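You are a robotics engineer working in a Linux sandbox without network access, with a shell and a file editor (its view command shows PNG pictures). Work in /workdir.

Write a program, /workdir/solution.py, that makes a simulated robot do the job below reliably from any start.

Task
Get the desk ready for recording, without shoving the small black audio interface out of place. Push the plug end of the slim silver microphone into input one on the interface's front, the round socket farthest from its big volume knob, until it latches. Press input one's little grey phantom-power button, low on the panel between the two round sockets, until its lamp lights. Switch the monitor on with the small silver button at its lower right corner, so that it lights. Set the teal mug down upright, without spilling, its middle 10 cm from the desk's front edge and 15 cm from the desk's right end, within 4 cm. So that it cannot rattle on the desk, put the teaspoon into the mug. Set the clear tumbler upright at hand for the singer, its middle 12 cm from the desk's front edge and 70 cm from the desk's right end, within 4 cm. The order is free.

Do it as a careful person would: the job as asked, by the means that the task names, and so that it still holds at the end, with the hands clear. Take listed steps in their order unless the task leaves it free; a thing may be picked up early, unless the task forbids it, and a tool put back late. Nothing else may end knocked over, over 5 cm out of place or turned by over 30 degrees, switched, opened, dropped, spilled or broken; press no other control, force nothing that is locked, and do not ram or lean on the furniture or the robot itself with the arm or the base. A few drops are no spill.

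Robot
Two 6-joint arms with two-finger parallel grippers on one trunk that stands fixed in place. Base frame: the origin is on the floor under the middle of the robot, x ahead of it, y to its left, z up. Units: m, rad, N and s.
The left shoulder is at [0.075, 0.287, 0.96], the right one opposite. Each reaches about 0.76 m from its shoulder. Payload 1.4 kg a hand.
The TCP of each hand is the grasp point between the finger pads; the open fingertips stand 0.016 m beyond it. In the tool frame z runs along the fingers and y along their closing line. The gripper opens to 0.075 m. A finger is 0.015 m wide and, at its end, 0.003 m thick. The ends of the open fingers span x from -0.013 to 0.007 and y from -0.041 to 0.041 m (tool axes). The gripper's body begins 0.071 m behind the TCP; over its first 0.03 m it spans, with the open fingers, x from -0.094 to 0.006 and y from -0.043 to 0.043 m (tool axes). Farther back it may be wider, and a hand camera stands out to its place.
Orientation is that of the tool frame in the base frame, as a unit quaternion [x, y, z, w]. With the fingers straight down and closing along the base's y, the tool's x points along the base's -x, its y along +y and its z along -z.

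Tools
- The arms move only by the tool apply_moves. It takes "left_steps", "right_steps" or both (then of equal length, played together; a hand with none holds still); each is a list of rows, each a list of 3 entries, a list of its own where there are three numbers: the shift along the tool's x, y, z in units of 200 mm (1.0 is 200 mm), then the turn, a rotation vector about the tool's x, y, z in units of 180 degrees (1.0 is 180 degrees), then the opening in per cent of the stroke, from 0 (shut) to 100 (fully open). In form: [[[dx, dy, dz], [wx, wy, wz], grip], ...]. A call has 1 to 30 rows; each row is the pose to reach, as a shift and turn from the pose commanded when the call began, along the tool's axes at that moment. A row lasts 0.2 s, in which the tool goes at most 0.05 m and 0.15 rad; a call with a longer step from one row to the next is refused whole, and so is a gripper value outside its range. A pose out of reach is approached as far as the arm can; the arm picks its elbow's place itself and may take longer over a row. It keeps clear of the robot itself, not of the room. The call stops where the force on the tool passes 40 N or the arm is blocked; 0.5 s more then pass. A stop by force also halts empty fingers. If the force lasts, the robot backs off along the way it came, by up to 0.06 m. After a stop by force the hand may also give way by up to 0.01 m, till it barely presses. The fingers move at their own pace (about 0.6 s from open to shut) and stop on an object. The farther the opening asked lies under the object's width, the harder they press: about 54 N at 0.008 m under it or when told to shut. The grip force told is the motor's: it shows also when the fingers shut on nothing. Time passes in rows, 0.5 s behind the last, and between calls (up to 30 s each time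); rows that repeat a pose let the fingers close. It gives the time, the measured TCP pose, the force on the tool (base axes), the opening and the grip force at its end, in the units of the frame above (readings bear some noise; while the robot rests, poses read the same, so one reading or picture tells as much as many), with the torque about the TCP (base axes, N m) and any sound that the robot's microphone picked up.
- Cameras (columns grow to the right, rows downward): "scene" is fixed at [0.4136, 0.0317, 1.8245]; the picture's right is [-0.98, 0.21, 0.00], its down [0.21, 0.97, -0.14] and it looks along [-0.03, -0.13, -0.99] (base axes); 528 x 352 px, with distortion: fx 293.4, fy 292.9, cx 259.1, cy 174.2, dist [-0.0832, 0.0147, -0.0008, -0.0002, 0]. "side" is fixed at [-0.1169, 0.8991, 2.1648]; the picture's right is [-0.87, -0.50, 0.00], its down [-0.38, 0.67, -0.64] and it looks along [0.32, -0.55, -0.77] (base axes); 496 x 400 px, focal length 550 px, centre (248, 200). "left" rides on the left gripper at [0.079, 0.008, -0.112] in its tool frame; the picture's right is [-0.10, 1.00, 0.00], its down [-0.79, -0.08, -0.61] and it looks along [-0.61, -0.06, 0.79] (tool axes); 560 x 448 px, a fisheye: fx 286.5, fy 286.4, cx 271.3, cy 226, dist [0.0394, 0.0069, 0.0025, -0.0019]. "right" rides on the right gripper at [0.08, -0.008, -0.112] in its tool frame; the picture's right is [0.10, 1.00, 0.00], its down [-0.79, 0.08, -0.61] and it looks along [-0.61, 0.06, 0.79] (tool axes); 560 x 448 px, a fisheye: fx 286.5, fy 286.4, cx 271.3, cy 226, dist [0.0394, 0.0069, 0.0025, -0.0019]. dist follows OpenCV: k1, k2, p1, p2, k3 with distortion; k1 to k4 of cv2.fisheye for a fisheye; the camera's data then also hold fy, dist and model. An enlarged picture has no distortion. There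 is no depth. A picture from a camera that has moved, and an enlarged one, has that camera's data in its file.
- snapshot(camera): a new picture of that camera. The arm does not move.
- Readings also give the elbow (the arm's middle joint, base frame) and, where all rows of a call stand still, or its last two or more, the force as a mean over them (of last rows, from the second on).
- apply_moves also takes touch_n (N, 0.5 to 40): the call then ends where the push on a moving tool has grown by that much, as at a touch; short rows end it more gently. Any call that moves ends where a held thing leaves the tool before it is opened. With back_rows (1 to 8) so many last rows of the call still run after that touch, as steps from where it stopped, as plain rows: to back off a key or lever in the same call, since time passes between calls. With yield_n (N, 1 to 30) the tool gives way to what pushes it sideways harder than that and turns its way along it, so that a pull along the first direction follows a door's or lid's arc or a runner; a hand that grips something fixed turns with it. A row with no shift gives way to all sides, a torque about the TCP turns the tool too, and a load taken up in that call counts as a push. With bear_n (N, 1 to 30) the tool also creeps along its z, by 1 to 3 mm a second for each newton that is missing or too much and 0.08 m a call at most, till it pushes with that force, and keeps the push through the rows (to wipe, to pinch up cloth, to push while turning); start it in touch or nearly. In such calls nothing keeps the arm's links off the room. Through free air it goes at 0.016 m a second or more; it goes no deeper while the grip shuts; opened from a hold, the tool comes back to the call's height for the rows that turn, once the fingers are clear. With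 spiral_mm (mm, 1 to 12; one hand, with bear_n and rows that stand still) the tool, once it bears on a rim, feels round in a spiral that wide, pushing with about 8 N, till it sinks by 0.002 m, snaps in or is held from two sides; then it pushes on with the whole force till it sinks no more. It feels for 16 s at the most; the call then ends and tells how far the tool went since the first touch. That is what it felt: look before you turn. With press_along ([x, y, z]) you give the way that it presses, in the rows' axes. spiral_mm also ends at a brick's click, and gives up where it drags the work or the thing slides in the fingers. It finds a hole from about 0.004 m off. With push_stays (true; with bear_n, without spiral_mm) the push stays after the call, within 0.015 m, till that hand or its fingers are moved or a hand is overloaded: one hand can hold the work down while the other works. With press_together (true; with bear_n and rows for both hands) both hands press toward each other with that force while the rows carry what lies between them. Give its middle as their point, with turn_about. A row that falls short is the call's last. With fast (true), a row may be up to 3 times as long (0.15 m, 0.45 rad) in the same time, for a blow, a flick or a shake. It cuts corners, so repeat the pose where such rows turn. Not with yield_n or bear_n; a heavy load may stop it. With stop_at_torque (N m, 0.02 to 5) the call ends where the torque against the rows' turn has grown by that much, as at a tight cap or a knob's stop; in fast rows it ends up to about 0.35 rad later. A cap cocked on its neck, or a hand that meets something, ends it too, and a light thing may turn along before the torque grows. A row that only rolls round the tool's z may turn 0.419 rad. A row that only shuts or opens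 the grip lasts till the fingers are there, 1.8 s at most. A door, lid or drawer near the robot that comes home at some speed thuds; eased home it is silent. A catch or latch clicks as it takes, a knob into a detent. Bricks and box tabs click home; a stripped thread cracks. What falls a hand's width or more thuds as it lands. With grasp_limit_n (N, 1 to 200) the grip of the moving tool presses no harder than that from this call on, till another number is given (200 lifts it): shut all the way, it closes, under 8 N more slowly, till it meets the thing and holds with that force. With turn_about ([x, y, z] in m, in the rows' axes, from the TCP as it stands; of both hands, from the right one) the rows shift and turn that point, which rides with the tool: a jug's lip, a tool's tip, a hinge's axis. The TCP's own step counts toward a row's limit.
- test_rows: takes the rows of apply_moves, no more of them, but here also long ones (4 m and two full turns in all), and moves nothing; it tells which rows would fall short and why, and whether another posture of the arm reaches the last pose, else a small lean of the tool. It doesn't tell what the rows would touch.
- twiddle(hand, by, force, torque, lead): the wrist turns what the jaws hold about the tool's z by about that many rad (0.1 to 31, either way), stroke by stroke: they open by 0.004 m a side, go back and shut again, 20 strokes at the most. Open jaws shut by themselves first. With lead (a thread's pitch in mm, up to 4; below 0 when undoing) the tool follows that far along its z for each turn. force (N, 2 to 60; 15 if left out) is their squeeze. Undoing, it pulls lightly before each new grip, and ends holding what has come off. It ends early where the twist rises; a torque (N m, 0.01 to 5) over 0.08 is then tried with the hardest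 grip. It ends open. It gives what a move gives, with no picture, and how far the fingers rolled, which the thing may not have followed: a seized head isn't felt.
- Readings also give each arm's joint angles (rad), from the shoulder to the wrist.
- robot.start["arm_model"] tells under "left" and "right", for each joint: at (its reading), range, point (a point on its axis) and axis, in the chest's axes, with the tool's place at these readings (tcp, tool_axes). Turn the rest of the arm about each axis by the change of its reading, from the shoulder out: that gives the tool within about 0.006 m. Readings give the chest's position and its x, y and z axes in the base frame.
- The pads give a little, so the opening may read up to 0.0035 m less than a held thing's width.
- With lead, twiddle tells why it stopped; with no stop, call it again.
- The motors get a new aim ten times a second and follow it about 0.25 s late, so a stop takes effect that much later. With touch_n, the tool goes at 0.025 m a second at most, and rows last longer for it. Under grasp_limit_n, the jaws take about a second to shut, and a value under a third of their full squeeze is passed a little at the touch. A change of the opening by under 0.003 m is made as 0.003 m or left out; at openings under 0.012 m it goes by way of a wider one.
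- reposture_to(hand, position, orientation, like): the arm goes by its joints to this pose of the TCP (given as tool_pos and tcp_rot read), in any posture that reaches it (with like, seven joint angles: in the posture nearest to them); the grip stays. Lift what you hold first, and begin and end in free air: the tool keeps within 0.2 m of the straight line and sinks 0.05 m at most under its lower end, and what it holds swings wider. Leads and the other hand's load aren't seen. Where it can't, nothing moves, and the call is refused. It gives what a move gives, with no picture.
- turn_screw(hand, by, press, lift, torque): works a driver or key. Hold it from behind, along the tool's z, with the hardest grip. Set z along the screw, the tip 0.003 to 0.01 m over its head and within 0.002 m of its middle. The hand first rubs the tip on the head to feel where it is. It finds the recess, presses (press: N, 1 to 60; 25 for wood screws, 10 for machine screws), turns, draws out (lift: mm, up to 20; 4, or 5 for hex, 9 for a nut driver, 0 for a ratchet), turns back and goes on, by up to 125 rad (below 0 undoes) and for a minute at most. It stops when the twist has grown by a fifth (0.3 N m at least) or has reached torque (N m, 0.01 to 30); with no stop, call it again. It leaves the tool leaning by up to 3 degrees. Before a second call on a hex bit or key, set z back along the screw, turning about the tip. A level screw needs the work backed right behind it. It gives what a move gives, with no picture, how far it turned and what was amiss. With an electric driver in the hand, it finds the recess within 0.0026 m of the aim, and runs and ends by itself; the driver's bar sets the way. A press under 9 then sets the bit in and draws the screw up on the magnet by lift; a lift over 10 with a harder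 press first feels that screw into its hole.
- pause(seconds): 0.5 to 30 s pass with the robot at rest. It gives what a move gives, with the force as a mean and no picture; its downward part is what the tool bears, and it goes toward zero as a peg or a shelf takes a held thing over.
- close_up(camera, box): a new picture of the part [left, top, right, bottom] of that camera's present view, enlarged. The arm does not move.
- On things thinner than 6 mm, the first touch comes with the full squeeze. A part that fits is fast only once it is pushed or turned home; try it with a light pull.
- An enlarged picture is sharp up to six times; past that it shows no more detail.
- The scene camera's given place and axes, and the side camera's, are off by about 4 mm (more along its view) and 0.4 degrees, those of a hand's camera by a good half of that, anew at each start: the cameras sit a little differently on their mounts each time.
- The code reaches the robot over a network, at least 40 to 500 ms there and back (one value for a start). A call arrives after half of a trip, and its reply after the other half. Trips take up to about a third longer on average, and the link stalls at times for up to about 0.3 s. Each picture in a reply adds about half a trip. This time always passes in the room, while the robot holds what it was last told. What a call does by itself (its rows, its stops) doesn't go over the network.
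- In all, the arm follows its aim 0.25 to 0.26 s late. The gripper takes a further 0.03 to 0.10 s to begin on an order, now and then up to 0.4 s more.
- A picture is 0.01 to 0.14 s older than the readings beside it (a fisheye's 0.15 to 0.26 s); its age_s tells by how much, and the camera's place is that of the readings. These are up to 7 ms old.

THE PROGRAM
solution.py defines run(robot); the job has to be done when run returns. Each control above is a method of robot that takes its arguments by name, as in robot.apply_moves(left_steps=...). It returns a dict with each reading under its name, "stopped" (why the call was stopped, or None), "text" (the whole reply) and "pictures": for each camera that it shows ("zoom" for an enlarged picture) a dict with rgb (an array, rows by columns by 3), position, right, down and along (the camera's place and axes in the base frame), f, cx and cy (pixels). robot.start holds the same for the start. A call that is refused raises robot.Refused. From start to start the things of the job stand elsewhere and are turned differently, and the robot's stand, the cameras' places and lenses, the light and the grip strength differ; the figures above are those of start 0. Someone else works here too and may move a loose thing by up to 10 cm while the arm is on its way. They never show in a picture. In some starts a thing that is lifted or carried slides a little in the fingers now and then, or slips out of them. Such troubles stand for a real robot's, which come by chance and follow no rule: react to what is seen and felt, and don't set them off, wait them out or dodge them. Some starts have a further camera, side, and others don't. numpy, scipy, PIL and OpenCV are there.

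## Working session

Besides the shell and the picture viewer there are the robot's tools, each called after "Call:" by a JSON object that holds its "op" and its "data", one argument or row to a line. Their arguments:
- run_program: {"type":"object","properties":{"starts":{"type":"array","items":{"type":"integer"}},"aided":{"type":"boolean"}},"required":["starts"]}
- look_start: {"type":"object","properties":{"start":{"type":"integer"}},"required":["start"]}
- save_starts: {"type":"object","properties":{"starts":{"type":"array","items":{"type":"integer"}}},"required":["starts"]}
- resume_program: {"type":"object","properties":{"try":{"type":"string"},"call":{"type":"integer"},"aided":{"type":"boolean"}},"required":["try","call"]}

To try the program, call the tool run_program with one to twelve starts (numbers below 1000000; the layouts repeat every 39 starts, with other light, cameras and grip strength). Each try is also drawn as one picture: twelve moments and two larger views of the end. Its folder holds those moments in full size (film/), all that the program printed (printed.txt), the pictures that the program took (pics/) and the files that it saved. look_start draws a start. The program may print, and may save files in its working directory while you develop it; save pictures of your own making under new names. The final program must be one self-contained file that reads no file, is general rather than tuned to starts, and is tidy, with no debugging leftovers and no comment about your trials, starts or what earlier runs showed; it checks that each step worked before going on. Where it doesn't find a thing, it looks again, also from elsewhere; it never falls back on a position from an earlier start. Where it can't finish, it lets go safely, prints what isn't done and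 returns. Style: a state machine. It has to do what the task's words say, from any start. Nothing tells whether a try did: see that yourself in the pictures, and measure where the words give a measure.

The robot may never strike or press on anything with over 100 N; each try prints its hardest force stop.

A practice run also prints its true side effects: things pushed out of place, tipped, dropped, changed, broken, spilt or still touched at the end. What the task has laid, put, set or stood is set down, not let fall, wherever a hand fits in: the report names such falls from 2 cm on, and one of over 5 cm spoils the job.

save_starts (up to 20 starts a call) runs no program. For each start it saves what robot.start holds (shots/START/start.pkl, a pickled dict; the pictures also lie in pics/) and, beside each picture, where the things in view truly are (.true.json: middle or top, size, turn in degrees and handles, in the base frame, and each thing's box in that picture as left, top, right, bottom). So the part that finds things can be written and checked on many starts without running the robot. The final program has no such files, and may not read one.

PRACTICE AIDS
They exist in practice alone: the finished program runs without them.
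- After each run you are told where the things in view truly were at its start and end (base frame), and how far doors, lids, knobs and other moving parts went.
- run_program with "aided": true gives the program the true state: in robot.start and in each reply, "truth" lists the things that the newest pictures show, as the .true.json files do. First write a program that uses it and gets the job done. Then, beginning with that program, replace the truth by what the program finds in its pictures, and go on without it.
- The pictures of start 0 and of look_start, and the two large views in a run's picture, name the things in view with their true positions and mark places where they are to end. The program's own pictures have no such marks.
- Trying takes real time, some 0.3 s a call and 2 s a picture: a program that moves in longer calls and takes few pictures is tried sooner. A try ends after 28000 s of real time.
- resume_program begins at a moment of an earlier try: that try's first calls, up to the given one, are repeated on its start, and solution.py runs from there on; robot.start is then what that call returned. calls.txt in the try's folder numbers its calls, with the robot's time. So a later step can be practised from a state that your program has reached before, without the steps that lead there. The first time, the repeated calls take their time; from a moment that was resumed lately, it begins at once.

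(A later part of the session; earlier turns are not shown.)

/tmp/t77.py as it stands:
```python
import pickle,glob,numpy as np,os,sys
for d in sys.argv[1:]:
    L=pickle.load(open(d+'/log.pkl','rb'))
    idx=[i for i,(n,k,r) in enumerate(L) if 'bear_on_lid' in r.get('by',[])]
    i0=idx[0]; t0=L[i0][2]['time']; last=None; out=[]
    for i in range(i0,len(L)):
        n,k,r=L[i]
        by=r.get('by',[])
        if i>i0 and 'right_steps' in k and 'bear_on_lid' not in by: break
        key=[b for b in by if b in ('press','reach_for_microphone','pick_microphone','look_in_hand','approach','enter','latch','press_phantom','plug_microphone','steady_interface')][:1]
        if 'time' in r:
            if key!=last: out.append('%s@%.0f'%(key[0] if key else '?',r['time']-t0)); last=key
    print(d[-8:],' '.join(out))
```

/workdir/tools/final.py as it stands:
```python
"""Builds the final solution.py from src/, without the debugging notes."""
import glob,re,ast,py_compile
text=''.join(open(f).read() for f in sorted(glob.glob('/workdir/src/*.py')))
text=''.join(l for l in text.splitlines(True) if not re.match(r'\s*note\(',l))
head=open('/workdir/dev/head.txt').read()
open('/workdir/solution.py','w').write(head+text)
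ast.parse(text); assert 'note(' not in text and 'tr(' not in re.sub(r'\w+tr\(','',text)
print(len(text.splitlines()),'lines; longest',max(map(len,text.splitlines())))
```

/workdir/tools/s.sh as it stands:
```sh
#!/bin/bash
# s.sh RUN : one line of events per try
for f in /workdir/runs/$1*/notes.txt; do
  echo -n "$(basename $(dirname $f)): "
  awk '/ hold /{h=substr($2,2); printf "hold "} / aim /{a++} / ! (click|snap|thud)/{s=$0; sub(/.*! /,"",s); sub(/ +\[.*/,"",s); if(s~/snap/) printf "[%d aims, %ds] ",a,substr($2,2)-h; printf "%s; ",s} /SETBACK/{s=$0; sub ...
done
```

Call:
{"op": "run_program", "data": {
  "starts": [438,439,440,443,445,448,451,453,456,459,462,463],
  "aided": true
}}

```text
start 438: the program ran to its end; ended at 444 s after 280 calls; force stops 0; side effects: none; picture: runs/074_start438/film.png
truly, at the start (base frame, m): audio interface middle [0.505, -0.057, 0.761], turned -84.0 degrees; mug middle [0.456, -0.236, 0.775], turned -31.0 degrees; desk front top [0.335, 0.25, 0.728], turned -90.0 degrees; teaspoon middle [0.271, -0.189, 0.735], turned -33.0 degrees; tumbler middle [0.386, 0.33, 0.774], turned -63.0 degrees; condenser microphone middle [0.282, 0.2, 0.738], turned -90.0 degrees; input one gain knob middle [0.43, 0.003, 0.78], turned to 0.0 degrees (shut 0.0, open 270.0); input two gain knob middle [0.434, -0.04, 0.781], turned to 0.0 degrees (shut 0.0, open 270.0); monitor mix knob middle [0.437, -0.058, 0.78], turned to 135.0 degrees (shut 0.0, open 270.0); memory card middle [0.496, 0.182, 0.729], turned -78.0 degrees; enter key middle [0.534, 0.241, 0.736], slid to -0.0 (shut 0.0, open 0.002); keypad point key middle [0.534, 0.258, 0.736], slid to -0.0 (shut 0.0, open 0.002); keypad equals key middle [0.553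, 0.241, 0.738], slid to -0.0 (shut 0.0, open 0.002); keypad zero key middle [0.533, 0.285, 0.736], slid to -0.0 (shut 0.0, open 0.002); main volume knob middle [0.442, -0.129, 0.776], turned to 45.0 degrees (shut 0.0, open 270.0); keypad three key middle [0.553, 0.259, 0.738], slid to -0.0 (shut 0.0, open 0.002)
truly, at the end (base frame, m): audio interface middle [0.5, -0.055, 0.763], turned -85.0 degrees; mug middle [0.302, -0.274, 0.775], turned -59.0 degrees; desk front top [0.335, 0.25, 0.728], turned -90.0 degrees; teaspoon middle [0.301, -0.266, 0.793], turned 174.0 degrees; tumbler middle [0.321, 0.281, 0.774], turned -65.0 degrees; wireless mouse middle [0.34, 0.67, 0.752], turned -90.0 degrees; mouse pad middle [0.34, 0.67, 0.729], turned -90.0 degrees; right mouse button middle [0.369, 0.654, 0.762], slid to -0.0 (shut 0.0, open 0.001); scroll wheel middle [0.37, 0.67, 0.76], turned to 0.0 degrees (shut 0.0, open 360.0); left mouse button middle [0.369, 0.686, 0.762], slid to -0.0 (shut 0.0, open 0.001)
truly, parts that move: input one gain knob turns from 0 (shut) to 270 (open) degrees: 0 at the start, 0 to 0 on the way, 0 at the end; input two gain knob turns from 0 (shut) to 270 (open) degrees: 0 at the start, 0 to 0 on the way, 0 at the end; monitor mix knob turns from 0 (shut) to 270 (open) degrees: 135 at the start, 135 to 135 on the way, 135 at the end; enter key slides from 0 (shut) to 2 (open) mm: -0 at the start, -0 to -0 on the way, -0 at the end; keypad point key slides from 0 (shut) to 2 (open) mm: -0 at the start, -0 to -0 on the way, -0 at the end; keypad equals key slides from 0 (shut) to 2 (open) mm: -0 at the start, -0 to -0 on the way, -0 at the end; keypad zero key slides from 0 (shut) to 2 (open) mm: -0 at the start, -0 to -0 on the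 way, -0 at the end; main volume knob turns from 0 (shut) to 270 (open) degrees: 45 at the start, 45 to 45 on the way, 45 at the end
The desk is ready for recording.

start 439: the program ran to its end; ended at 688 s after 353 calls; force stops 0; side effects: none; picture: runs/074_start439/film.png
truly, at the start (base frame, m): audio interface middle [0.505, -0.007, 0.761], turned -84.0 degrees; mug middle [0.33, -0.277, 0.775], turned -146.0 degrees; desk front top [0.335, 0.3, 0.728], turned -90.0 degrees; teaspoon middle [0.315, 0.003, 0.735], turned 36.0 degrees; tumbler middle [0.423, 0.198, 0.774], turned 171.0 degrees; input one gain knob middle [0.43, 0.053, 0.78], turned to 0.0 degrees (shut 0.0, open 270.0); condenser microphone middle [0.282, 0.25, 0.738], turned -90.0 degrees; input two gain knob middle [0.434, 0.01, 0.781], turned to 0.0 degrees (shut 0.0, open 270.0); monitor mix knob middle [0.437, -0.009, 0.78], turned to 135.0 degrees (shut 0.0, open 270.0); memory card middle [0.496, 0.232, 0.729], turned -78.0 degrees; main volume knob middle [0.442, -0.079, 0.776], turned to 45.0 degrees (shut 0.0, open 270.0); headphone volume knob middle [0.447, -0.108, 0.783], turned to 0.0 degrees (shut 0.0, open 270.0); enter key middle [0.534, 0.29, 0.736], slid to -0.0 (shut 0.0, open 0.002); headphone plug middle [0.452, -0.108, 0.755], turned -84.0 degrees; keypad point key middle [0.534, 0.308, 0.736], slid to -0.0 (shut 0.0, open 0.002); keypad equals key middle [0.553, 0.291, 0.738], slid to -0.0 (shut 0.0, open 0.002)
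truly, at the end (base frame, m): audio interface middle [0.498, -0.004, 0.751], turned -86.0 degrees; mug middle [0.289, -0.226, 0.775], turned -153.0 degrees; desk front top [0.335, 0.3, 0.728], turned -90.0 degrees; teaspoon middle [0.316, -0.219, 0.793], turned -170.0 degrees; tumbler middle [0.322, 0.334, 0.774], turned 164.0 degrees; wireless mouse middle [0.34, 0.72, 0.752], turned -90.0 degrees; mouse pad middle [0.34, 0.72, 0.729], turned -90.0 degrees; right mouse button middle [0.369, 0.704, 0.762], slid to -0.0 (shut 0.0, open 0.001); scroll wheel middle [0.37, 0.72, 0.76], turned to 0.0 degrees (shut 0.0, open 360.0); left mouse button middle [0.369, 0.736, 0.762], slid to -0.0 (shut 0.0, open 0.001)
truly, parts that move: input one gain knob turns from 0 (shut) to 270 (open) degrees: 0 at the start, 0 to 0 on the way, 0 at the end; input two gain knob turns from 0 (shut) to 270 (open) degrees: 0 at the start, 0 to 0 on the way, 0 at the end; monitor mix knob turns from 0 (shut) to 270 (open) degrees: 135 at the start, 135 to 135 on the way, 135 at the end; main volume knob turns from 0 (shut) to 270 (open) degrees: 45 at the start, 45 to 45 on the way, 45 at the end; headphone volume knob turns from 0 (shut) to 270 (open) degrees: 0 at the start, 0 to 0 on the way, 0 at the end; enter key slides from 0 (shut) to 2 (open) mm: -0 at the start, -0 to -0 on the way, -0 at the end; keypad point key slides from 0 (shut) to 2 (open) mm: -0 at the start, -0 to -0 on the way, -0 at the end; keypad equals key slides from 0 (shut) to 2 (open) mm: -0 at the start, -0 to -0 on the way, -0 at the end
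The desk is ready for recording.

start 440: the program ran to its end; ended at 406 s after 237 calls; force stops 0; side effects: none; picture: runs/074_start440/film.png
truly, at the start (base frame, m): audio interface middle [0.655, -0.057, 0.761], turned -84.0 degrees; mug middle [0.424, -0.318, 0.775], turned 165.0 degrees; desk front top [0.485, 0.25, 0.728], turned -90.0 degrees; teaspoon middle [0.413, -0.222, 0.735], turned 11.0 degrees; tumbler middle [0.526, 0.374, 0.774], turned 73.0 degrees; condenser microphone middle [0.432, 0.2, 0.738], turned -90.0 degrees; headphone volume knob middle [0.597, -0.158, 0.783], turned to 0.0 degrees (shut 0.0, open 270.0); main volume knob middle [0.592, -0.129, 0.776], turned to 45.0 degrees (shut 0.0, open 270.0); monitor mix knob middle [0.587, -0.059, 0.78], turned to 135.0 degrees (shut 0.0, open 270.0); input two gain knob middle [0.584, -0.04, 0.781], turned to 0.0 degrees (shut 0.0, open 270.0); headphone plug middle [0.602, -0.158, 0.755], turned -84.0 degrees
truly, at the end (base frame, m): audio interface middle [0.65, -0.054, 0.763], turned -85.0 degrees; mug middle [0.45, -0.268, 0.775], turned 165.0 degrees; desk front top [0.485, 0.25, 0.728], turned -90.0 degrees; teaspoon middle [0.483, -0.269, 0.795], turned -174.0 degrees; tumbler middle [0.479, 0.284, 0.774], turned 74.0 degrees
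truly, parts that move: headphone volume knob turns from 0 (shut) to 270 (open) degrees: 0 at the start, 0 to 0 on the way, 0 at the end; main volume knob turns from 0 (shut) to 270 (open) degrees: 45 at the start, 45 to 45 on the way, 45 at the end; monitor mix knob turns from 0 (shut) to 270 (open) degrees: 135 at the start, 135 to 135 on the way, 135 at the end; input two gain knob turns from 0 (shut) to 270 (open) degrees: 0 at the start, 0 to 0 on the way, 0 at the end; monitor power button slides from 0 (shut) to 2 (open) mm: -0 at the start, -0 to 1 on the way, -0 at the end; right speaker power switch turns from -11 (shut) to 11 (open) degrees: -11 at the start, -11 to -11 on the way, -11 at the end; metronome weight slides from 0 (shut) to 70 (open) mm: 35 at the start, 35 to 35 on the way, 35 at the end; metronome pendulum turns from 0 (shut) to 32 (open) degrees: 0 at the start, 0 to 0 on the way, 0 at the end
The desk is ready for recording.

start 443: the program ran to its end; ended at 498 s after 311 calls; force stops 0; side effects: none; picture: runs/074_start443/film.png
truly, at the start (base frame, m): audio interface middle [0.505, -0.007, 0.761], turned -84.0 degrees; mug middle [0.427, -0.205, 0.775], turned -99.0 degrees; desk front top [0.335, 0.3, 0.728], turned -90.0 degrees; teaspoon middle [0.242, -0.021, 0.735], turned 99.0 degrees; tumbler middle [0.435, 0.401, 0.774], turned 162.0 degrees; input one gain knob middle [0.43, 0.053, 0.78], turned to 0.0 degrees (shut 0.0, open 270.0); condenser microphone middle [0.282, 0.25, 0.738], turned -90.0 degrees; headphone volume knob middle [0.447, -0.108, 0.783], turned to 0.0 degrees (shut 0.0, open 270.0); main volume knob middle [0.442, -0.079, 0.776], turned to 45.0 degrees (shut 0.0, open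 270.0); monitor mix knob middle [0.437, -0.009, 0.78], turned to 135.0 degrees (shut 0.0, open 270.0); input two gain knob middle [0.434, 0.01, 0.781], turned to 0.0 degrees (shut 0.0, open 270.0); headphone plug middle [0.452, -0.108, 0.755], turned -84.0 degrees; memory card middle [0.496, 0.232, 0.729], turned -78.0 degrees; enter key middle [0.534, 0.29, 0.736], slid to -0.0 (shut 0.0, open 0.002); keypad point key middle [0.534, 0.308, 0.736], slid to -0.0 (shut 0.0, open 0.002); keypad equals key middle [0.553, 0.291, 0.738], slid to -0.0 (shut 0.0, open 0.002)
truly, at the end (base frame, m): audio interface middle [0.5, -0.005, 0.763], turned -85.0 degrees; mug middle [0.294, -0.228, 0.775], turned -103.0 degrees; desk front top [0.335, 0.3, 0.728], turned -90.0 degrees; teaspoon middle [0.306, -0.208, 0.792], turned -168.0 degrees; tumbler middle [0.316, 0.331, 0.774], turned 171.0 degrees; wireless mouse middle [0.34, 0.72, 0.752], turned -90.0 degrees
truly, parts that move: input one gain knob turns from 0 (shut) to 270 (open) degrees: 0 at the start, 0 to 0 on the way, 0 at the end; headphone volume knob turns from 0 (shut) to 270 (open) degrees: 0 at the start, 0 to 0 on the way, 0 at the end; main volume knob turns from 0 (shut) to 270 (open) degrees: 45 at the start, 45 to 45 on the way, 45 at the end; monitor mix knob turns from 0 (shut) to 270 (open) degrees: 135 at the start, 135 to 135 on the way, 135 at the end; input two gain knob turns from 0 (shut) to 270 (open) degrees: 0 at the start, 0 to 0 on the way, 0 at the end; enter key slides from 0 (shut) to 2 (open) mm: -0 at the start, -0 to -0 on the way, -0 at the end; keypad point key slides from 0 (shut) to 2 (open) mm: -0 at the start, -0 to -0 on the way, -0 at the end; keypad equals key slides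 from 0 (shut) to 2 (open) mm: -0 at the start, -0 to -0 on the way, -0 at the end
The desk is ready for recording.

start 445: the program ran to its end; ended at 367 s after 235 calls; force stops 0; side effects: none; picture: runs/074_start445/film.png
truly, at the start (base frame, m): audio interface middle [0.555, -0.107, 0.761], turned -84.0 degrees; mug middle [0.452, -0.349, 0.775], turned -132.0 degrees; desk front top [0.385, 0.2, 0.728], turned -90.0 degrees; teaspoon middle [0.331, -0.072, 0.735], turned 115.0 degrees; tumbler middle [0.491, 0.185, 0.774], turned -94.0 degrees; condenser microphone middle [0.332, 0.15, 0.738], turned -90.0 degrees; headphone volume knob middle [0.497, -0.208, 0.783], turned to 0.0 degrees (shut 0.0, open 270.0); main volume knob middle [0.492, -0.179, 0.776], turned to 45.0 degrees (shut 0.0, open 270.0); monitor mix knob middle [0.487, -0.109, 0.78], turned to 135.0 degrees (shut 0.0, open 270.0); input two gain knob middle [0.484, -0.09, 0.781], turned to 0.0 degrees (shut 0.0, open 270.0); headphone plug middle [0.502, -0.208, 0.755], turned -84.0 degrees; input one gain knob middle [0.48, -0.047, 0.78], turned to 0.0 degrees (shut 0.0, open 270.0); memory card middle [0.546, 0.132, 0.729], turned -78.0 degrees; enter key middle [0.584, 0.19, 0.736], slid to -0.0 (shut 0.0, open 0.002); keypad point key middle [0.584, 0.208, 0.736], slid to -0.0 (shut 0.0, open 0.002)
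truly, at the end (base frame, m): audio interface middle [0.55, -0.104, 0.763], turned -85.0 degrees; mug middle [0.341, -0.327, 0.775], turned -134.0 degrees; desk front top [0.385, 0.2, 0.728], turned -90.0 degrees; teaspoon middle [0.37, -0.32, 0.797], turned 166.0 degrees; tumbler middle [0.367, 0.225, 0.774], turned -96.0 degrees
truly, parts that move: headphone volume knob turns from 0 (shut) to 270 (open) degrees: 0 at the start, 0 to 0 on the way, 0 at the end; main volume knob turns from 0 (shut) to 270 (open) degrees: 45 at the start, 45 to 45 on the way, 45 at the end; monitor mix knob turns from 0 (shut) to 270 (open) degrees: 135 at the start, 135 to 135 on the way, 135 at the end; input two gain knob turns from 0 (shut) to 270 (open) degrees: 0 at the start, 0 to 0 on the way, 0 at the end; input one gain knob turns from 0 (shut) to 270 (open) degrees: 0 at the start, 0 to 0 on the way, 0 at the end; enter key slides from 0 (shut) to 2 (open) mm: -0 at the start, -0 to -0 on the way, -0 at the end; keypad point key slides from 0 (shut) to 2 (open) mm: -0 at the start, -0 to -0 on the way, -0 at the end; right speaker power switch turns from -11 (shut) to 11 (open) degrees: -11 at the start, -11 to -11 on the way, -11 at the end
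The desk is ready for recording.

start 448: the program ran to its end; ended at 352 s after 234 calls; force stops 0; side effects: none; picture: runs/074_start448/film.png
truly, at the start (base frame, m): audio interface middle [0.655, -0.057, 0.761], turned -84.0 degrees; mug middle [0.477, -0.313, 0.775], turned 1.0 degrees; desk front top [0.485, 0.25, 0.728], turned -90.0 degrees; teaspoon middle [0.471, -0.093, 0.735], turned -113.0 degrees; tumbler middle [0.594, 0.249, 0.774], turned -151.0 degrees; condenser microphone middle [0.432, 0.2, 0.738], turned -90.0 degrees; headphone volume knob middle [0.597, -0.158, 0.783], turned to 0.0 degrees (shut 0.0, open 270.0); main volume knob middle [0.592, -0.129, 0.776], turned to 45.0 degrees (shut 0.0, open 270.0); monitor mix knob middle [0.587, -0.059, 0.78], turned to 135.0 degrees (shut 0.0, open 270.0); input two gain knob middle [0.584, -0.04, 0.781], turned to 0.0 degrees (shut 0.0, open 270.0); headphone plug middle [0.602, -0.158, 0.755], turned -84.0 degrees; input one gain knob middle [0.58, 0.003, 0.78], turned to 0.0 degrees (shut 0.0, open 270.0)
truly, at the end (base frame, m): audio interface middle [0.651, -0.053, 0.762], turned -85.0 degrees; mug middle [0.458, -0.271, 0.775], turned -5.0 degrees; desk front top [0.485, 0.25, 0.728], turned -90.0 degrees; teaspoon middle [0.451, -0.273, 0.794], turned 173.0 degrees; tumbler middle [0.468, 0.273, 0.774], turned -149.0 degrees
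truly, parts that move: headphone volume knob turns from 0 (shut) to 270 (open) degrees: 0 at the start, 0 to 0 on the way, 0 at the end; main volume knob turns from 0 (shut) to 270 (open) degrees: 45 at the start, 45 to 45 on the way, 45 at the end; monitor mix knob turns from 0 (shut) to 270 (open) degrees: 135 at the start, 135 to 135 on the way, 135 at the end; input two gain knob turns from 0 (shut) to 270 (open) degrees: 0 at the start, 0 to 0 on the way, 0 at the end; input one gain knob turns from 0 (shut) to 270 (open) degrees: 0 at the start, 0 to 0 on the way, 0 at the end; right speaker power switch turns from -11 (shut) to 11 (open) degrees: -11 at the start, -11 to -11 on the way, -11 at the end; keypad zero key slides from 0 (shut) to 2 (open) mm: -0 at the start, -0 to -0 on the way, -0 at the end; input two phantom power button slides from 0 (shut) to 2 (open) mm: -0 at the start, -0 to -0 on the way, -0 at the end
The desk is ready for recording.

start 451: the program ran to its end; ended at 357 s after 214 calls; force stops 0; side effects: none; picture: runs/074_start451/film.png
truly, at the start (base frame, m): audio interface middle [0.605, -0.007, 0.761], turned -84.0 degrees; mug middle [0.499, -0.276, 0.775], turned 90.0 degrees; desk front top [0.435, 0.3, 0.728], turned -90.0 degrees; teaspoon middle [0.372, -0.058, 0.735], turned -91.0 degrees; tumbler middle [0.47, 0.391, 0.774], turned 17.0 degrees; condenser microphone middle [0.382, 0.25, 0.738], turned -90.0 degrees; input one gain knob middle [0.53, 0.053, 0.78], turned to 0.0 degrees (shut 0.0, open 270.0); headphone volume knob middle [0.547, -0.108, 0.783], turned to 0.0 degrees (shut 0.0, open 270.0); monitor mix knob middle [0.537, -0.009, 0.78], turned to 135.0 degrees (shut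 0.0, open 270.0); main volume knob middle [0.542, -0.079, 0.776], turned to 45.0 degrees (shut 0.0, open 270.0); headphone plug middle [0.552, -0.108, 0.755], turned -84.0 degrees; memory card middle [0.596, 0.232, 0.729], turned -78.0 degrees
truly, at the end (base frame, m): audio interface middle [0.6, -0.004, 0.763], turned -85.0 degrees; mug middle [0.396, -0.21, 0.775], turned 96.0 degrees; desk front top [0.435, 0.3, 0.728], turned -90.0 degrees; teaspoon middle [0.414, -0.227, 0.796], turned 177.0 degrees; tumbler middle [0.419, 0.336, 0.774], turned 19.0 degrees
truly, parts that move: input one gain knob turns from 0 (shut) to 270 (open) degrees: 0 at the start, 0 to 0 on the way, 0 at the end; headphone volume knob turns from 0 (shut) to 270 (open) degrees: 0 at the start, 0 to 0 on the way, 0 at the end; monitor mix knob turns from 0 (shut) to 270 (open) degrees: 135 at the start, 135 to 135 on the way, 135 at the end; main volume knob turns from 0 (shut) to 270 (open) degrees: 45 at the start, 45 to 45 on the way, 45 at the end; monitor power button slides from 0 (shut) to 2 (open) mm: -0 at the start, -0 to 1.5 on the way, -0 at the end; right speaker power switch turns from -11 (shut) to 11 (open) degrees: -11 at the start, -11 to -11 on the way, -11 at the end; metronome weight slides from 0 (shut) to 70 (open) mm: 35 at the start, 35 to 35 on the way, 35 at the end; metronome pendulum turns from 0 (shut) to 32 (open) degrees: 0 at the start, 0 to 0 on the way, 0 at the end
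The desk is ready for recording.

start 453: the program ran to its end; ended at 421 s after 281 calls; force stops 0; side effects: none; picture: runs/074_start453/film.png
truly, at the start (base frame, m): audio interface middle [0.605, -0.057, 0.761], turned -84.0 degrees; mug middle [0.519, -0.296, 0.775], turned -95.0 degrees; desk front top [0.435, 0.25, 0.728], turned -90.0 degrees; teaspoon middle [0.372, -0.25, 0.735], turned 138.0 degrees; tumbler middle [0.453, 0.324, 0.774], turned -111.0 degrees; condenser microphone middle [0.382, 0.2, 0.738], turned -90.0 degrees; headphone volume knob middle [0.547, -0.158, 0.783], turned to 0.0 degrees (shut 0.0, open 270.0); main volume knob middle [0.542, -0.129, 0.776], turned to 45.0 degrees (shut 0.0, open 270.0); monitor mix knob middle [0.537, -0.059, 0.78], turned to 135.0 degrees (shut 0.0, open 270.0); input two gain knob middle [0.534, -0.04, 0.781], turned to 0.0 degrees (shut 0.0, open 270.0); headphone plug middle [0.552, -0.158, 0.755], turned -84.0 degrees; input one gain knob middle [0.53, 0.003, 0.78], turned to 0.0 degrees (shut 0.0, open 270.0)
truly, at the end (base frame, m): audio interface middle [0.6, -0.055, 0.763], turned -85.0 degrees; mug middle [0.4, -0.277, 0.775], turned -95.0 degrees; desk front top [0.435, 0.25, 0.728], turned -90.0 degrees; teaspoon middle [0.42, -0.26, 0.797], turned 178.0 degrees; tumbler middle [0.418, 0.281, 0.774], turned -111.0 degrees
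truly, parts that move: headphone volume knob turns from 0 (shut) to 270 (open) degrees: 0 at the start, 0 to 0 on the way, 0 at the end; main volume knob turns from 0 (shut) to 270 (open) degrees: 45 at the start, 45 to 45 on the way, 45 at the end; monitor mix knob turns from 0 (shut) to 270 (open) degrees: 135 at the start, 135 to 135 on the way, 135 at the end; input two gain knob turns from 0 (shut) to 270 (open) degrees: 0 at the start, 0 to 0 on the way, 0 at the end; input one gain knob turns from 0 (shut) to 270 (open) degrees: 0 at the start, 0 to 0 on the way, 0 at the end; right speaker power switch turns from -11 (shut) to 11 (open) degrees: -11 at the start, -11 to -11 on the way, -11 at the end; metronome weight slides from 0 (shut) to 70 (open) mm: 35 at the start, 35 to 35 on the way, 35 at the end; metronome pendulum turns from 0 (shut) to 32 (open) degrees: 0 at the start, 0 to 0 on the way, 0 at the end
The desk is ready for recording.

start 456: the program ran to its end; ended at 367 s after 248 calls; force stops 0; side effects: none; picture: runs/074_start456/film.png
truly, at the start (base frame, m): audio interface middle [0.555, -0.057, 0.761], turned -84.0 degrees; mug middle [0.419, -0.328, 0.775], turned -145.0 degrees; desk front top [0.385, 0.25, 0.728], turned -90.0 degrees; teaspoon middle [0.314, -0.057, 0.735], turned 164.0 degrees; tumbler middle [0.458, 0.39, 0.774], turned -168.0 degrees; condenser microphone middle [0.332, 0.2, 0.738], turned -90.0 degrees; input one gain knob middle [0.48, 0.003, 0.78], turned to 0.0 degrees (shut 0.0, open 270.0); input two gain knob middle [0.484, -0.04, 0.781], turned to 0.0 degrees (shut 0.0, open 270.0); monitor mix knob middle [0.487, -0.058, 0.78], turned to 135.0 degrees (shut 0.0,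 open 270.0); main volume knob middle [0.492, -0.129, 0.776], turned to 45.0 degrees (shut 0.0, open 270.0); memory card middle [0.546, 0.182, 0.729], turned -78.0 degrees; headphone volume knob middle [0.497, -0.158, 0.783], turned to 0.0 degrees (shut 0.0, open 270.0); headphone plug middle [0.502, -0.158, 0.755], turned -84.0 degrees; enter key middle [0.584, 0.241, 0.736], slid to -0.0 (shut 0.0, open 0.002)
truly, at the end (base frame, m): audio interface middle [0.551, -0.056, 0.763], turned -84.0 degrees; mug middle [0.341, -0.272, 0.775], turned -145.0 degrees; desk front top [0.385, 0.25, 0.728], turned -90.0 degrees; teaspoon middle [0.364, -0.268, 0.793], turned 176.0 degrees; tumbler middle [0.375, 0.283, 0.774], turned -170.0 degrees; wireless mouse middle [0.39, 0.67, 0.752], turned -90.0 degrees
truly, parts that move: input one gain knob turns from 0 (shut) to 270 (open) degrees: 0 at the start, 0 to 0 on the way, 0 at the end; input two gain knob turns from 0 (shut) to 270 (open) degrees: 0 at the start, 0 to 0 on the way, 0 at the end; monitor mix knob turns from 0 (shut) to 270 (open) degrees: 135 at the start, 135 to 135 on the way, 135 at the end; main volume knob turns from 0 (shut) to 270 (open) degrees: 45 at the start, 45 to 45 on the way, 45 at the end; headphone volume knob turns from 0 (shut) to 270 (open) degrees: 0 at the start, 0 to 0 on the way, 0 at the end; enter key slides from 0 (shut) to 2 (open) mm: -0 at the start, -0 to -0 on the way, -0 at the end; monitor power button slides from 0 (shut) to 2 (open) mm: -0 at the start, -0 to 1.5 on the way, -0 at the end; keypad equals key slides from 0 (shut) to 2 (open) mm: -0 at the start, -0 to -0 on the way, -0 at the end
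The desk is ready for recording.

start 459: the program ran to its end; ended at 396 s after 258 calls; force stops 0; side effects: none; picture: runs/074_start459/film.png
truly, at the start (base frame, m): audio interface middle [0.555, -0.007, 0.761], turned -84.0 degrees; mug middle [0.449, -0.194, 0.775], turned -37.0 degrees; desk front top [0.385, 0.3, 0.728], turned -90.0 degrees; teaspoon middle [0.348, -0.033, 0.735], turned -120.0 degrees; tumbler middle [0.429, 0.323, 0.774], turned 171.0 degrees; condenser microphone middle [0.332, 0.25, 0.738], turned -90.0 degrees; monitor mix knob middle [0.487, -0.009, 0.78], turned to 135.0 degrees (shut 0.0, open 270.0); headphone volume knob middle [0.497, -0.108, 0.783], turned to 0.0 degrees (shut 0.0, open 270.0); main volume knob middle [0.492, -0.079, 0.776], turned to 45.0 degrees (shut 0.0, open 270.0); input two gain knob middle [0.484, 0.01, 0.781], turned to 0.0 degrees (shut 0.0, open 270.0); headphone plug middle [0.502, -0.108, 0.755], turned -84.0 degrees; memory card middle [0.546, 0.232, 0.729], turned -78.0 degrees; enter key middle [0.584, 0.29, 0.736], slid to -0.0 (shut 0.0, open 0.002); keypad point key middle [0.584, 0.308, 0.736], slid to -0.0 (shut 0.0, open 0.002); keypad equals key middle [0.603, 0.291, 0.738], slid to -0.0 (shut 0.0, open 0.002); keypad zero key middle [0.583, 0.334, 0.736], slid to -0.0 (shut 0.0, open 0.002)
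truly, at the end (base frame, m): audio interface middle [0.55, -0.005, 0.763], turned -85.0 degrees; mug middle [0.364, -0.224, 0.775], turned -34.0 degrees; desk front top [0.385, 0.3, 0.728], turned -90.0 degrees; teaspoon middle [0.363, -0.21, 0.795], turned -161.0 degrees; tumbler middle [0.364, 0.326, 0.774], turned 175.0 degrees
truly, parts that move: monitor mix knob turns from 0 (shut) to 270 (open) degrees: 135 at the start, 135 to 135 on the way, 135 at the end; headphone volume knob turns from 0 (shut) to 270 (open) degrees: 0 at the start, 0 to 0 on the way, 0 at the end; main volume knob turns from 0 (shut) to 270 (open) degrees: 45 at the start, 45 to 45 on the way, 45 at the end; input two gain knob turns from 0 (shut) to 270 (open) degrees: 0 at the start, 0 to 0 on the way, 0 at the end; enter key slides from 0 (shut) to 2 (open) mm: -0 at the start, -0 to -0 on the way, -0 at the end; keypad point key slides from 0 (shut) to 2 (open) mm: -0 at the start, -0 to -0 on the way, -0 at the end; keypad equals key slides from 0 (shut) to 2 (open) mm: -0 at the start, -0 to -0 on the way, -0 at the end; keypad zero key slides from 0 (shut) to 2 (open) mm: -0 at the start, -0 to -0 on the way, -0 at the end
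The desk is ready for recording.

start 462: the program ran to its end; ended at 488 s after 277 calls; force stops 0; side effects: none; picture: runs/074_start462/film.png
truly, at the start (base frame, m): audio interface middle [0.555, -0.007, 0.761], turned -84.0 degrees; mug middle [0.428, -0.191, 0.775], turned -117.0 degrees; desk front top [0.385, 0.3, 0.728], turned -90.0 degrees; teaspoon middle [0.414, 0.007, 0.735], turned 82.0 degrees; tumbler middle [0.441, 0.456, 0.774], turned -131.0 degrees; condenser microphone middle [0.332, 0.25, 0.738], turned -90.0 degrees; input one gain knob middle [0.48, 0.053, 0.78], turned to 0.0 degrees (shut 0.0, open 270.0); input two gain knob middle [0.484, 0.01, 0.781], turned to 0.0 degrees (shut 0.0, open 270.0); monitor mix knob middle [0.487, -0.009, 0.78], turned to 135.0 degrees (shut 0.0, open 270.0); main volume knob middle [0.492, -0.079, 0.776], turned to 45.0 degrees (shut 0.0, open 270.0); memory card middle [0.546, 0.232, 0.729], turned -78.0 degrees; headphone volume knob middle [0.497, -0.108, 0.783], turned to 0.0 degrees (shut 0.0, open 270.0); headphone plug middle [0.502, -0.108, 0.755], turned -84.0 degrees; enter key middle [0.584, 0.29, 0.736], slid to -0.0 (shut 0.0, open 0.002); keypad point key middle [0.584, 0.308, 0.736], slid to -0.0 (shut 0.0, open 0.002); keypad equals key middle [0.603, 0.291, 0.738], slid to -0.0 (shut 0.0, open 0.002)
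truly, at the end (base frame, m): audio interface middle [0.551, -0.005, 0.763], turned -85.0 degrees; mug middle [0.344, -0.228, 0.775], turned -118.0 degrees; desk front top [0.385, 0.3, 0.728], turned -90.0 degrees; teaspoon middle [0.372, -0.206, 0.798], turned -151.0 degrees; tumbler middle [0.366, 0.332, 0.774], turned -126.0 degrees
truly, parts that move: input one gain knob turns from 0 (shut) to 270 (open) degrees: 0 at the start, 0 to 0 on the way, 0 at the end; input two gain knob turns from 0 (shut) to 270 (open) degrees: 0 at the start, 0 to 0 on the way, 0 at the end; monitor mix knob turns from 0 (shut) to 270 (open) degrees: 135 at the start, 135 to 135 on the way, 135 at the end; main volume knob turns from 0 (shut) to 270 (open) degrees: 45 at the start, 45 to 45 on the way, 45 at the end; headphone volume knob turns from 0 (shut) to 270 (open) degrees: 0 at the start, 0 to 0 on the way, 0 at the end; enter key slides from 0 (shut) to 2 (open) mm: -0 at the start, -0 to -0 on the way, -0 at the end; keypad point key slides from 0 (shut) to 2 (open) mm: -0 at the start, -0 to -0 on the way, -0 at the end; keypad equals key slides from 0 (shut) to 2 (open) mm: -0 at the start, -0 to -0 on the way, -0 at the end
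put_spoon_in_mug: the teaspoon is not in sight
The desk is ready for recording.

start 463: the program ran to its end; ended at 464 s after 252 calls; force stops 0; side effects: none; picture: runs/074_start463/film.png
truly, at the start (base frame, m): audio interface middle [0.609, -0.111, 0.761], turned -79.0 degrees; mug middle [0.504, -0.374, 0.775], turned 147.0 degrees; desk front top [0.435, 0.2, 0.728], turned -90.0 degrees; teaspoon middle [0.38, -0.225, 0.735], turned -31.0 degrees; tumbler middle [0.528, 0.205, 0.774], turned 95.0 degrees; condenser microphone middle [0.382, 0.15, 0.738], turned -90.0 degrees; input two gain knob middle [0.537, -0.101, 0.78], turned to 0.0 degrees (shut 0.0, open 270.0); monitor mix knob middle [0.541, -0.119, 0.779], turned to 135.0 degrees (shut 0.0, open 270.0); input one gain knob middle [0.528, -0.058, 0.779], turned to 0.0 degrees (shut 0.0, open 270.0); main volume knob middle [0.552, -0.189, 0.776], turned to 45.0 degrees (shut 0.0, open 270.0); headphone volume knob middle [0.56, -0.217, 0.783], turned to 0.0 degrees (shut 0.0, open 270.0); headphone plug middle [0.565, -0.217, 0.755], turned -79.0 degrees; memory card middle [0.596, 0.132, 0.729], turned -78.0 degrees
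truly, at the end (base frame, m): audio interface middle [0.604, -0.11, 0.763], turned -79.0 degrees; mug middle [0.393, -0.309, 0.775], turned 144.0 degrees; desk front top [0.435, 0.2, 0.728], turned -90.0 degrees; teaspoon middle [0.423, -0.322, 0.796], turned 171.0 degrees; tumbler middle [0.428, 0.23, 0.774], turned 94.0 degrees
truly, parts that move: input two gain knob turns from 0 (shut) to 270 (open) degrees: 0 at the start, 0 to 0 on the way, 0 at the end; monitor mix knob turns from 0 (shut) to 270 (open) degrees: 135 at the start, 135 to 135 on the way, 135 at the end; input one gain knob turns from 0 (shut) to 270 (open) degrees: 0 at the start, 0 to 0 on the way, 0 at the end; main volume knob turns from 0 (shut) to 270 (open) degrees: 45 at the start, 45 to 45 on the way, 45 at the end; headphone volume knob turns from 0 (shut) to 270 (open) degrees: 0 at the start, 0 to 0 on the way, 0 at the end; right speaker power switch turns from -11 (shut) to 11 (open) degrees: -11 at the start, -11 to -11 on the way, -11 at the end; enter key slides from 0 (shut) to 2 (open) mm: -0 at the start, -0 to -0 on the way, -0 at the end; metronome weight slides from 0 (shut) to 70 (open) mm: 35 at the start, 35 to 35 on the way, 35 at the end
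The desk is ready for recording.
```

```bash
cd /workdir && python3 tools/final.py && tools/s.sh 074 | cut -c1-330; python3 /tmp/t77.py runs/074_start439; grep -nE "==|SETBACK|aim|plug|hold|push" runs/074_start439/notes.txt | cut -c1-170 | tail -75
```

```text
2343 lines; longest 120
074_start438: hold click; [1 aims, 73s] snap; click; 
074_start439: hold click; [7 aims, 149s] snap; click; 
074_start440: hold click; [1 aims, 69s] snap; click; 
074_start443: hold click; [7 aims, 109s] snap; click; 
074_start445: hold click; [4 aims, 100s] snap; click; 
074_start448: hold click; [4 aims, 96s] snap; click; 
074_start451: hold click; [1 aims, 68s] snap; click; 
074_start453: hold click; [4 aims, 102s] snap; click; 
074_start456: hold click, click; click; [2 aims, 99s] snap; click; 
074_start459: hold click; [9 aims, 132s] snap; click; 
074_start462: <#28 the teaspoon is not in sight> hold click; [1 aims, 86s] snap; click; 
074_start463: hold click; [1 aims, 92s] snap; click; 
start439 steady_interface@0 press_phantom@9 press@17 press_phantom@49 reach_for_microphone@52 pick_microphone@63 approach@76 enter@91 latch@153 plug_microphone@157
1:#0 t0 == prepare
5:#16 t29 == look
16:#24 t29 == choose
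17:#24 t29 == put_spoon_in_mug
22:#50 t92 == look
33:#59 t103 == choose
34:#59 t103 == put_spoon_in_mug
43:#91 t173 == check_spoon
47:#95 t178 == look
56:#102 t188 == choose
57:#102 t188 == set_mug
64:#120 t228 == check_spoon
68:#124 t232 == look
77:#131 t241 == choose
78:#131 t241 == switch_phantom_on
79:#131 t241 == fetch_microphone
80:#131 t241 == fetch_microphone
87:#149 t294 == look
96:#157 t304 == choose
97:#157 t304 == switch_phantom_on
98:#157 t304 == fetch_microphone
104:#180 t350 == look
113:#188 t360 == choose
114:#188 t360 == switch_phantom_on
119:#201 t391 hold [4.9 6.2 3.5] <box [0.5, -0.004, 0.762] y-84.0 t90>
130:#223 t437 == choose
131:#223 t437 == plug_in
137:#236 t463 plug [-26.4 13.6 21.8] [7. 0. 3.] 0.898 <box [0.5, -0.004, 0.762] y-85.0 t90>
138:#238 t467 plug [-5. -2.7 26.3] [1. 1. 0.] 0.929 <box [0.5, -0.004, 0.762] y-85.0 t90>
141:#243 t476 plug [ 1.9 -0.9 6.9] [ 0. 0. -1.] 0.923 <box [0.5, -0.004, 0.762] y-85.0 t90>
142:#245 t481   aim [-0.5 0.1] [ 0.3 1.4 -3.2]
143:#247 t483 plug [ 1.5 1.8 -3.1] [-0. -0. -0.] 0.876 <box [0.5, -0.005, 0.762] y-85.0 t90>
144:#250 t490   aim [-0.5 0.1] [ 0.2 -2.9 -1.2]
145:#252 t492 plug [-0.5 -1.6 -3.2] [-0. 0. -0.] 0.9 <box [0.5, -0.005, 0.762] y-85.0 t90>
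146:#255 t499   aim [-0.2 0. ] [-0.2 -1.5 -1.7]
147:#257 t501 plug [-1.4 -0.3 -3.1] [0. 0. 0.] 0.912 <box [0.5, -0.005, 0.762] y-85.0 t90>
148:#260 t507   aim [-0.8 0. ] [ 2.4 -1.5 -1.9]
149:#262 t509 plug [ 1.5 -0.6 -2.9] [-0. 0. 0.] 0.912 <box [0.501, -0.005, 0.762] y-85.0 t90>
150:#265 t516   aim [-0.5 0.5] [-0.004 -0.065 -0.859]
151:#267 t518 plug [-0.  0.9 -3.1] [-0. 0. 0.] 0.906 <box [0.501, -0.005, 0.762] y-85.0 t90>
152:#270 t525   aim [-0.5 -0.4] [ 1.251 -0.689 -0.437]
153:#272 t527 plug [ 3.7 2.4 -2.4] [-6. 0. 2.] 0.906 <box [0.498, -0.004, 0.751] y-86.0 t90>
154:#275 t534   aim [-0.5 0.1] [ 1.5 -2.1 -0.9]
155:#277 t537 plug [-0.6 -0.1 -7.7] [-6. -0. 2.] 0.912 <box [0.498, -0.004, 0.751] y-86.0 t90>
156:#278 t540   ! snap  ['glide', 'aim_joints', 'lean', 'push']
157:#278 t540 push 4
159:#282 t547 == look
166:#295 t574 == choose
167:#295 t574 == set_tumbler
174:#313 t611 == look
181:#320 t620 == choose
182:#320 t620 == switch_monitor_on
198:#346 t675 == look
204:#353 t685 == choose
205:#353 t685 == finish
```

```bash
cd /workdir && grep -h SETBACK runs/06[89]_*/notes.txt runs/074_*/notes.txt | cut -c1-120; for f in runs/071_*/printed.txt; do echo "$f: $(tr '\n' '|' < $f)"; done; for r in 037 041 046 047 048 049 050 051 052 055 056 057 058 059 060 061 062 067; do n=$(ls -d runs/${r}_* 2>/dev/null| wc -l); s=$(cat runs/${r}_*/notes.txt 2>/dev/null | grep -c -E "SETBACK.*(slipped|left the fingers|lost|dropped)"); echo -n "$r:$n/$s "; done; grep -n -iE "#.*\b(run|start|trial|try|seen in|earlier|test)" solution.py | head -20
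```

```text
#28 t41 SETBACK the teaspoon is not in sight
#43 t65 SETBACK the teaspoon is not in sight
#57 t83 SETBACK the teaspoon is not in sight
#71 t102 SETBACK the teaspoon is not in sight
#85 t120 SETBACK the teaspoon is not in sight
#99 t138 SETBACK the teaspoon is not in sight
#113 t157 SETBACK the teaspoon is not in sight
#127 t175 SETBACK the teaspoon is not in sight
#136 t183 SETBACK there is no way to take the mug to its place
#141 t183 SETBACK there is no way to take the mug to its place
#146 t183 SETBACK there is no way to take the mug to its place
#151 t183 SETBACK there is no way to take the mug to its place
#156 t183 SETBACK there is no way to take the mug to its place
#161 t183 SETBACK there is no way to take the mug to its place
#166 t183 SETBACK there is no way to take the mug to its place
#171 t183 SETBACK there is no way to take the mug to its place
#40 t56 SETBACK the right arm stopped early: stopped in row 7 (right hand): the held thing left the tool; the commanded 
#75 t102 SETBACK the right arm stopped early: stopped in row 6 (right hand): the held thing left the tool; the commanded
#91 t128 SETBACK the teaspoon is not in sight
#28 t40 SETBACK the teaspoon is not in sight
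#77 t121 SETBACK the right arm stopped early: stopped in row 6 (right hand): the held thing left the tool; the commanded
#82 t114 SETBACK the mug has slipped in the hand
#188 t307 SETBACK the tumbler has slipped in the hand
#41 t68 SETBACK the right arm stopped early: stopped in row 9 (right hand): the held thing left the tool; the commanded 
#61 t98 SETBACK the teaspoon is not in sight
#125 t199 SETBACK the right arm stopped early: stopped in row 5 (right hand): the held thing left the tool; the commande
#36 t51 SETBACK the teaspoon is not in the hand
#75 t104 SETBACK the right arm stopped early: out of reach
#329 t461 SETBACK the plug does not find the socket
#28 t48 SETBACK the teaspoon is not in sight
runs/071_start391/printed.txt: The desk is ready for recording.|
runs/071_start392/printed.txt: The desk is ready for recording.|
runs/071_start393/printed.txt: set_tumbler: the tumbler is not in sight|The desk is ready for recording.|
runs/071_start394/printed.txt: The desk is ready for recording.|
runs/071_start395/printed.txt: The desk is ready for recording.|
runs/071_start401/printed.txt: put_spoon_in_mug: the right arm stopped early: stopped in row 4 (right hand): the held thing left the tool; the commanded pose is now the measured one|The desk is ready for recording.|
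runs/071_start408/printed.txt: put_spoon_in_mug: the teaspoon is not in sight|The desk is ready for recording.|
runs/071_start409/printed.txt: put_spoon_in_mug: the teaspoon is not in sight|The desk is ready for recording.|
runs/071_start425/printed.txt: The desk is ready for recording.|
runs/071_start426/printed.txt: put_spoon_in_mug: the right arm stopped early: stopped in row 10 (right hand): the held thing left the tool; the commanded pose is now the measured one|The desk is ready for recording.|
runs/071_start427/printed.txt: set_tumbler: the tumbler has slipped in the hand|The desk is ready for recording.|
runs/071_start428/printed.txt: The desk is ready for recording.|
037:6/1 041:12/0 046:12/0 047:2/0 048:1/0 049:1/0 050:12/0 051:12/0 052:4/0 055:1/0 056:1/0 057:1/0 058:1/0 059:1/0 060:1/0 061:10/0 062:12/0 067:1/0 274:        self.way_in = np.zeros(6)           # how far each joint goes in a run-up
```

```bash
cd /workdir && cmp solution.py /tmp/solution_ctx17a.py && echo final
```

```text
final
```

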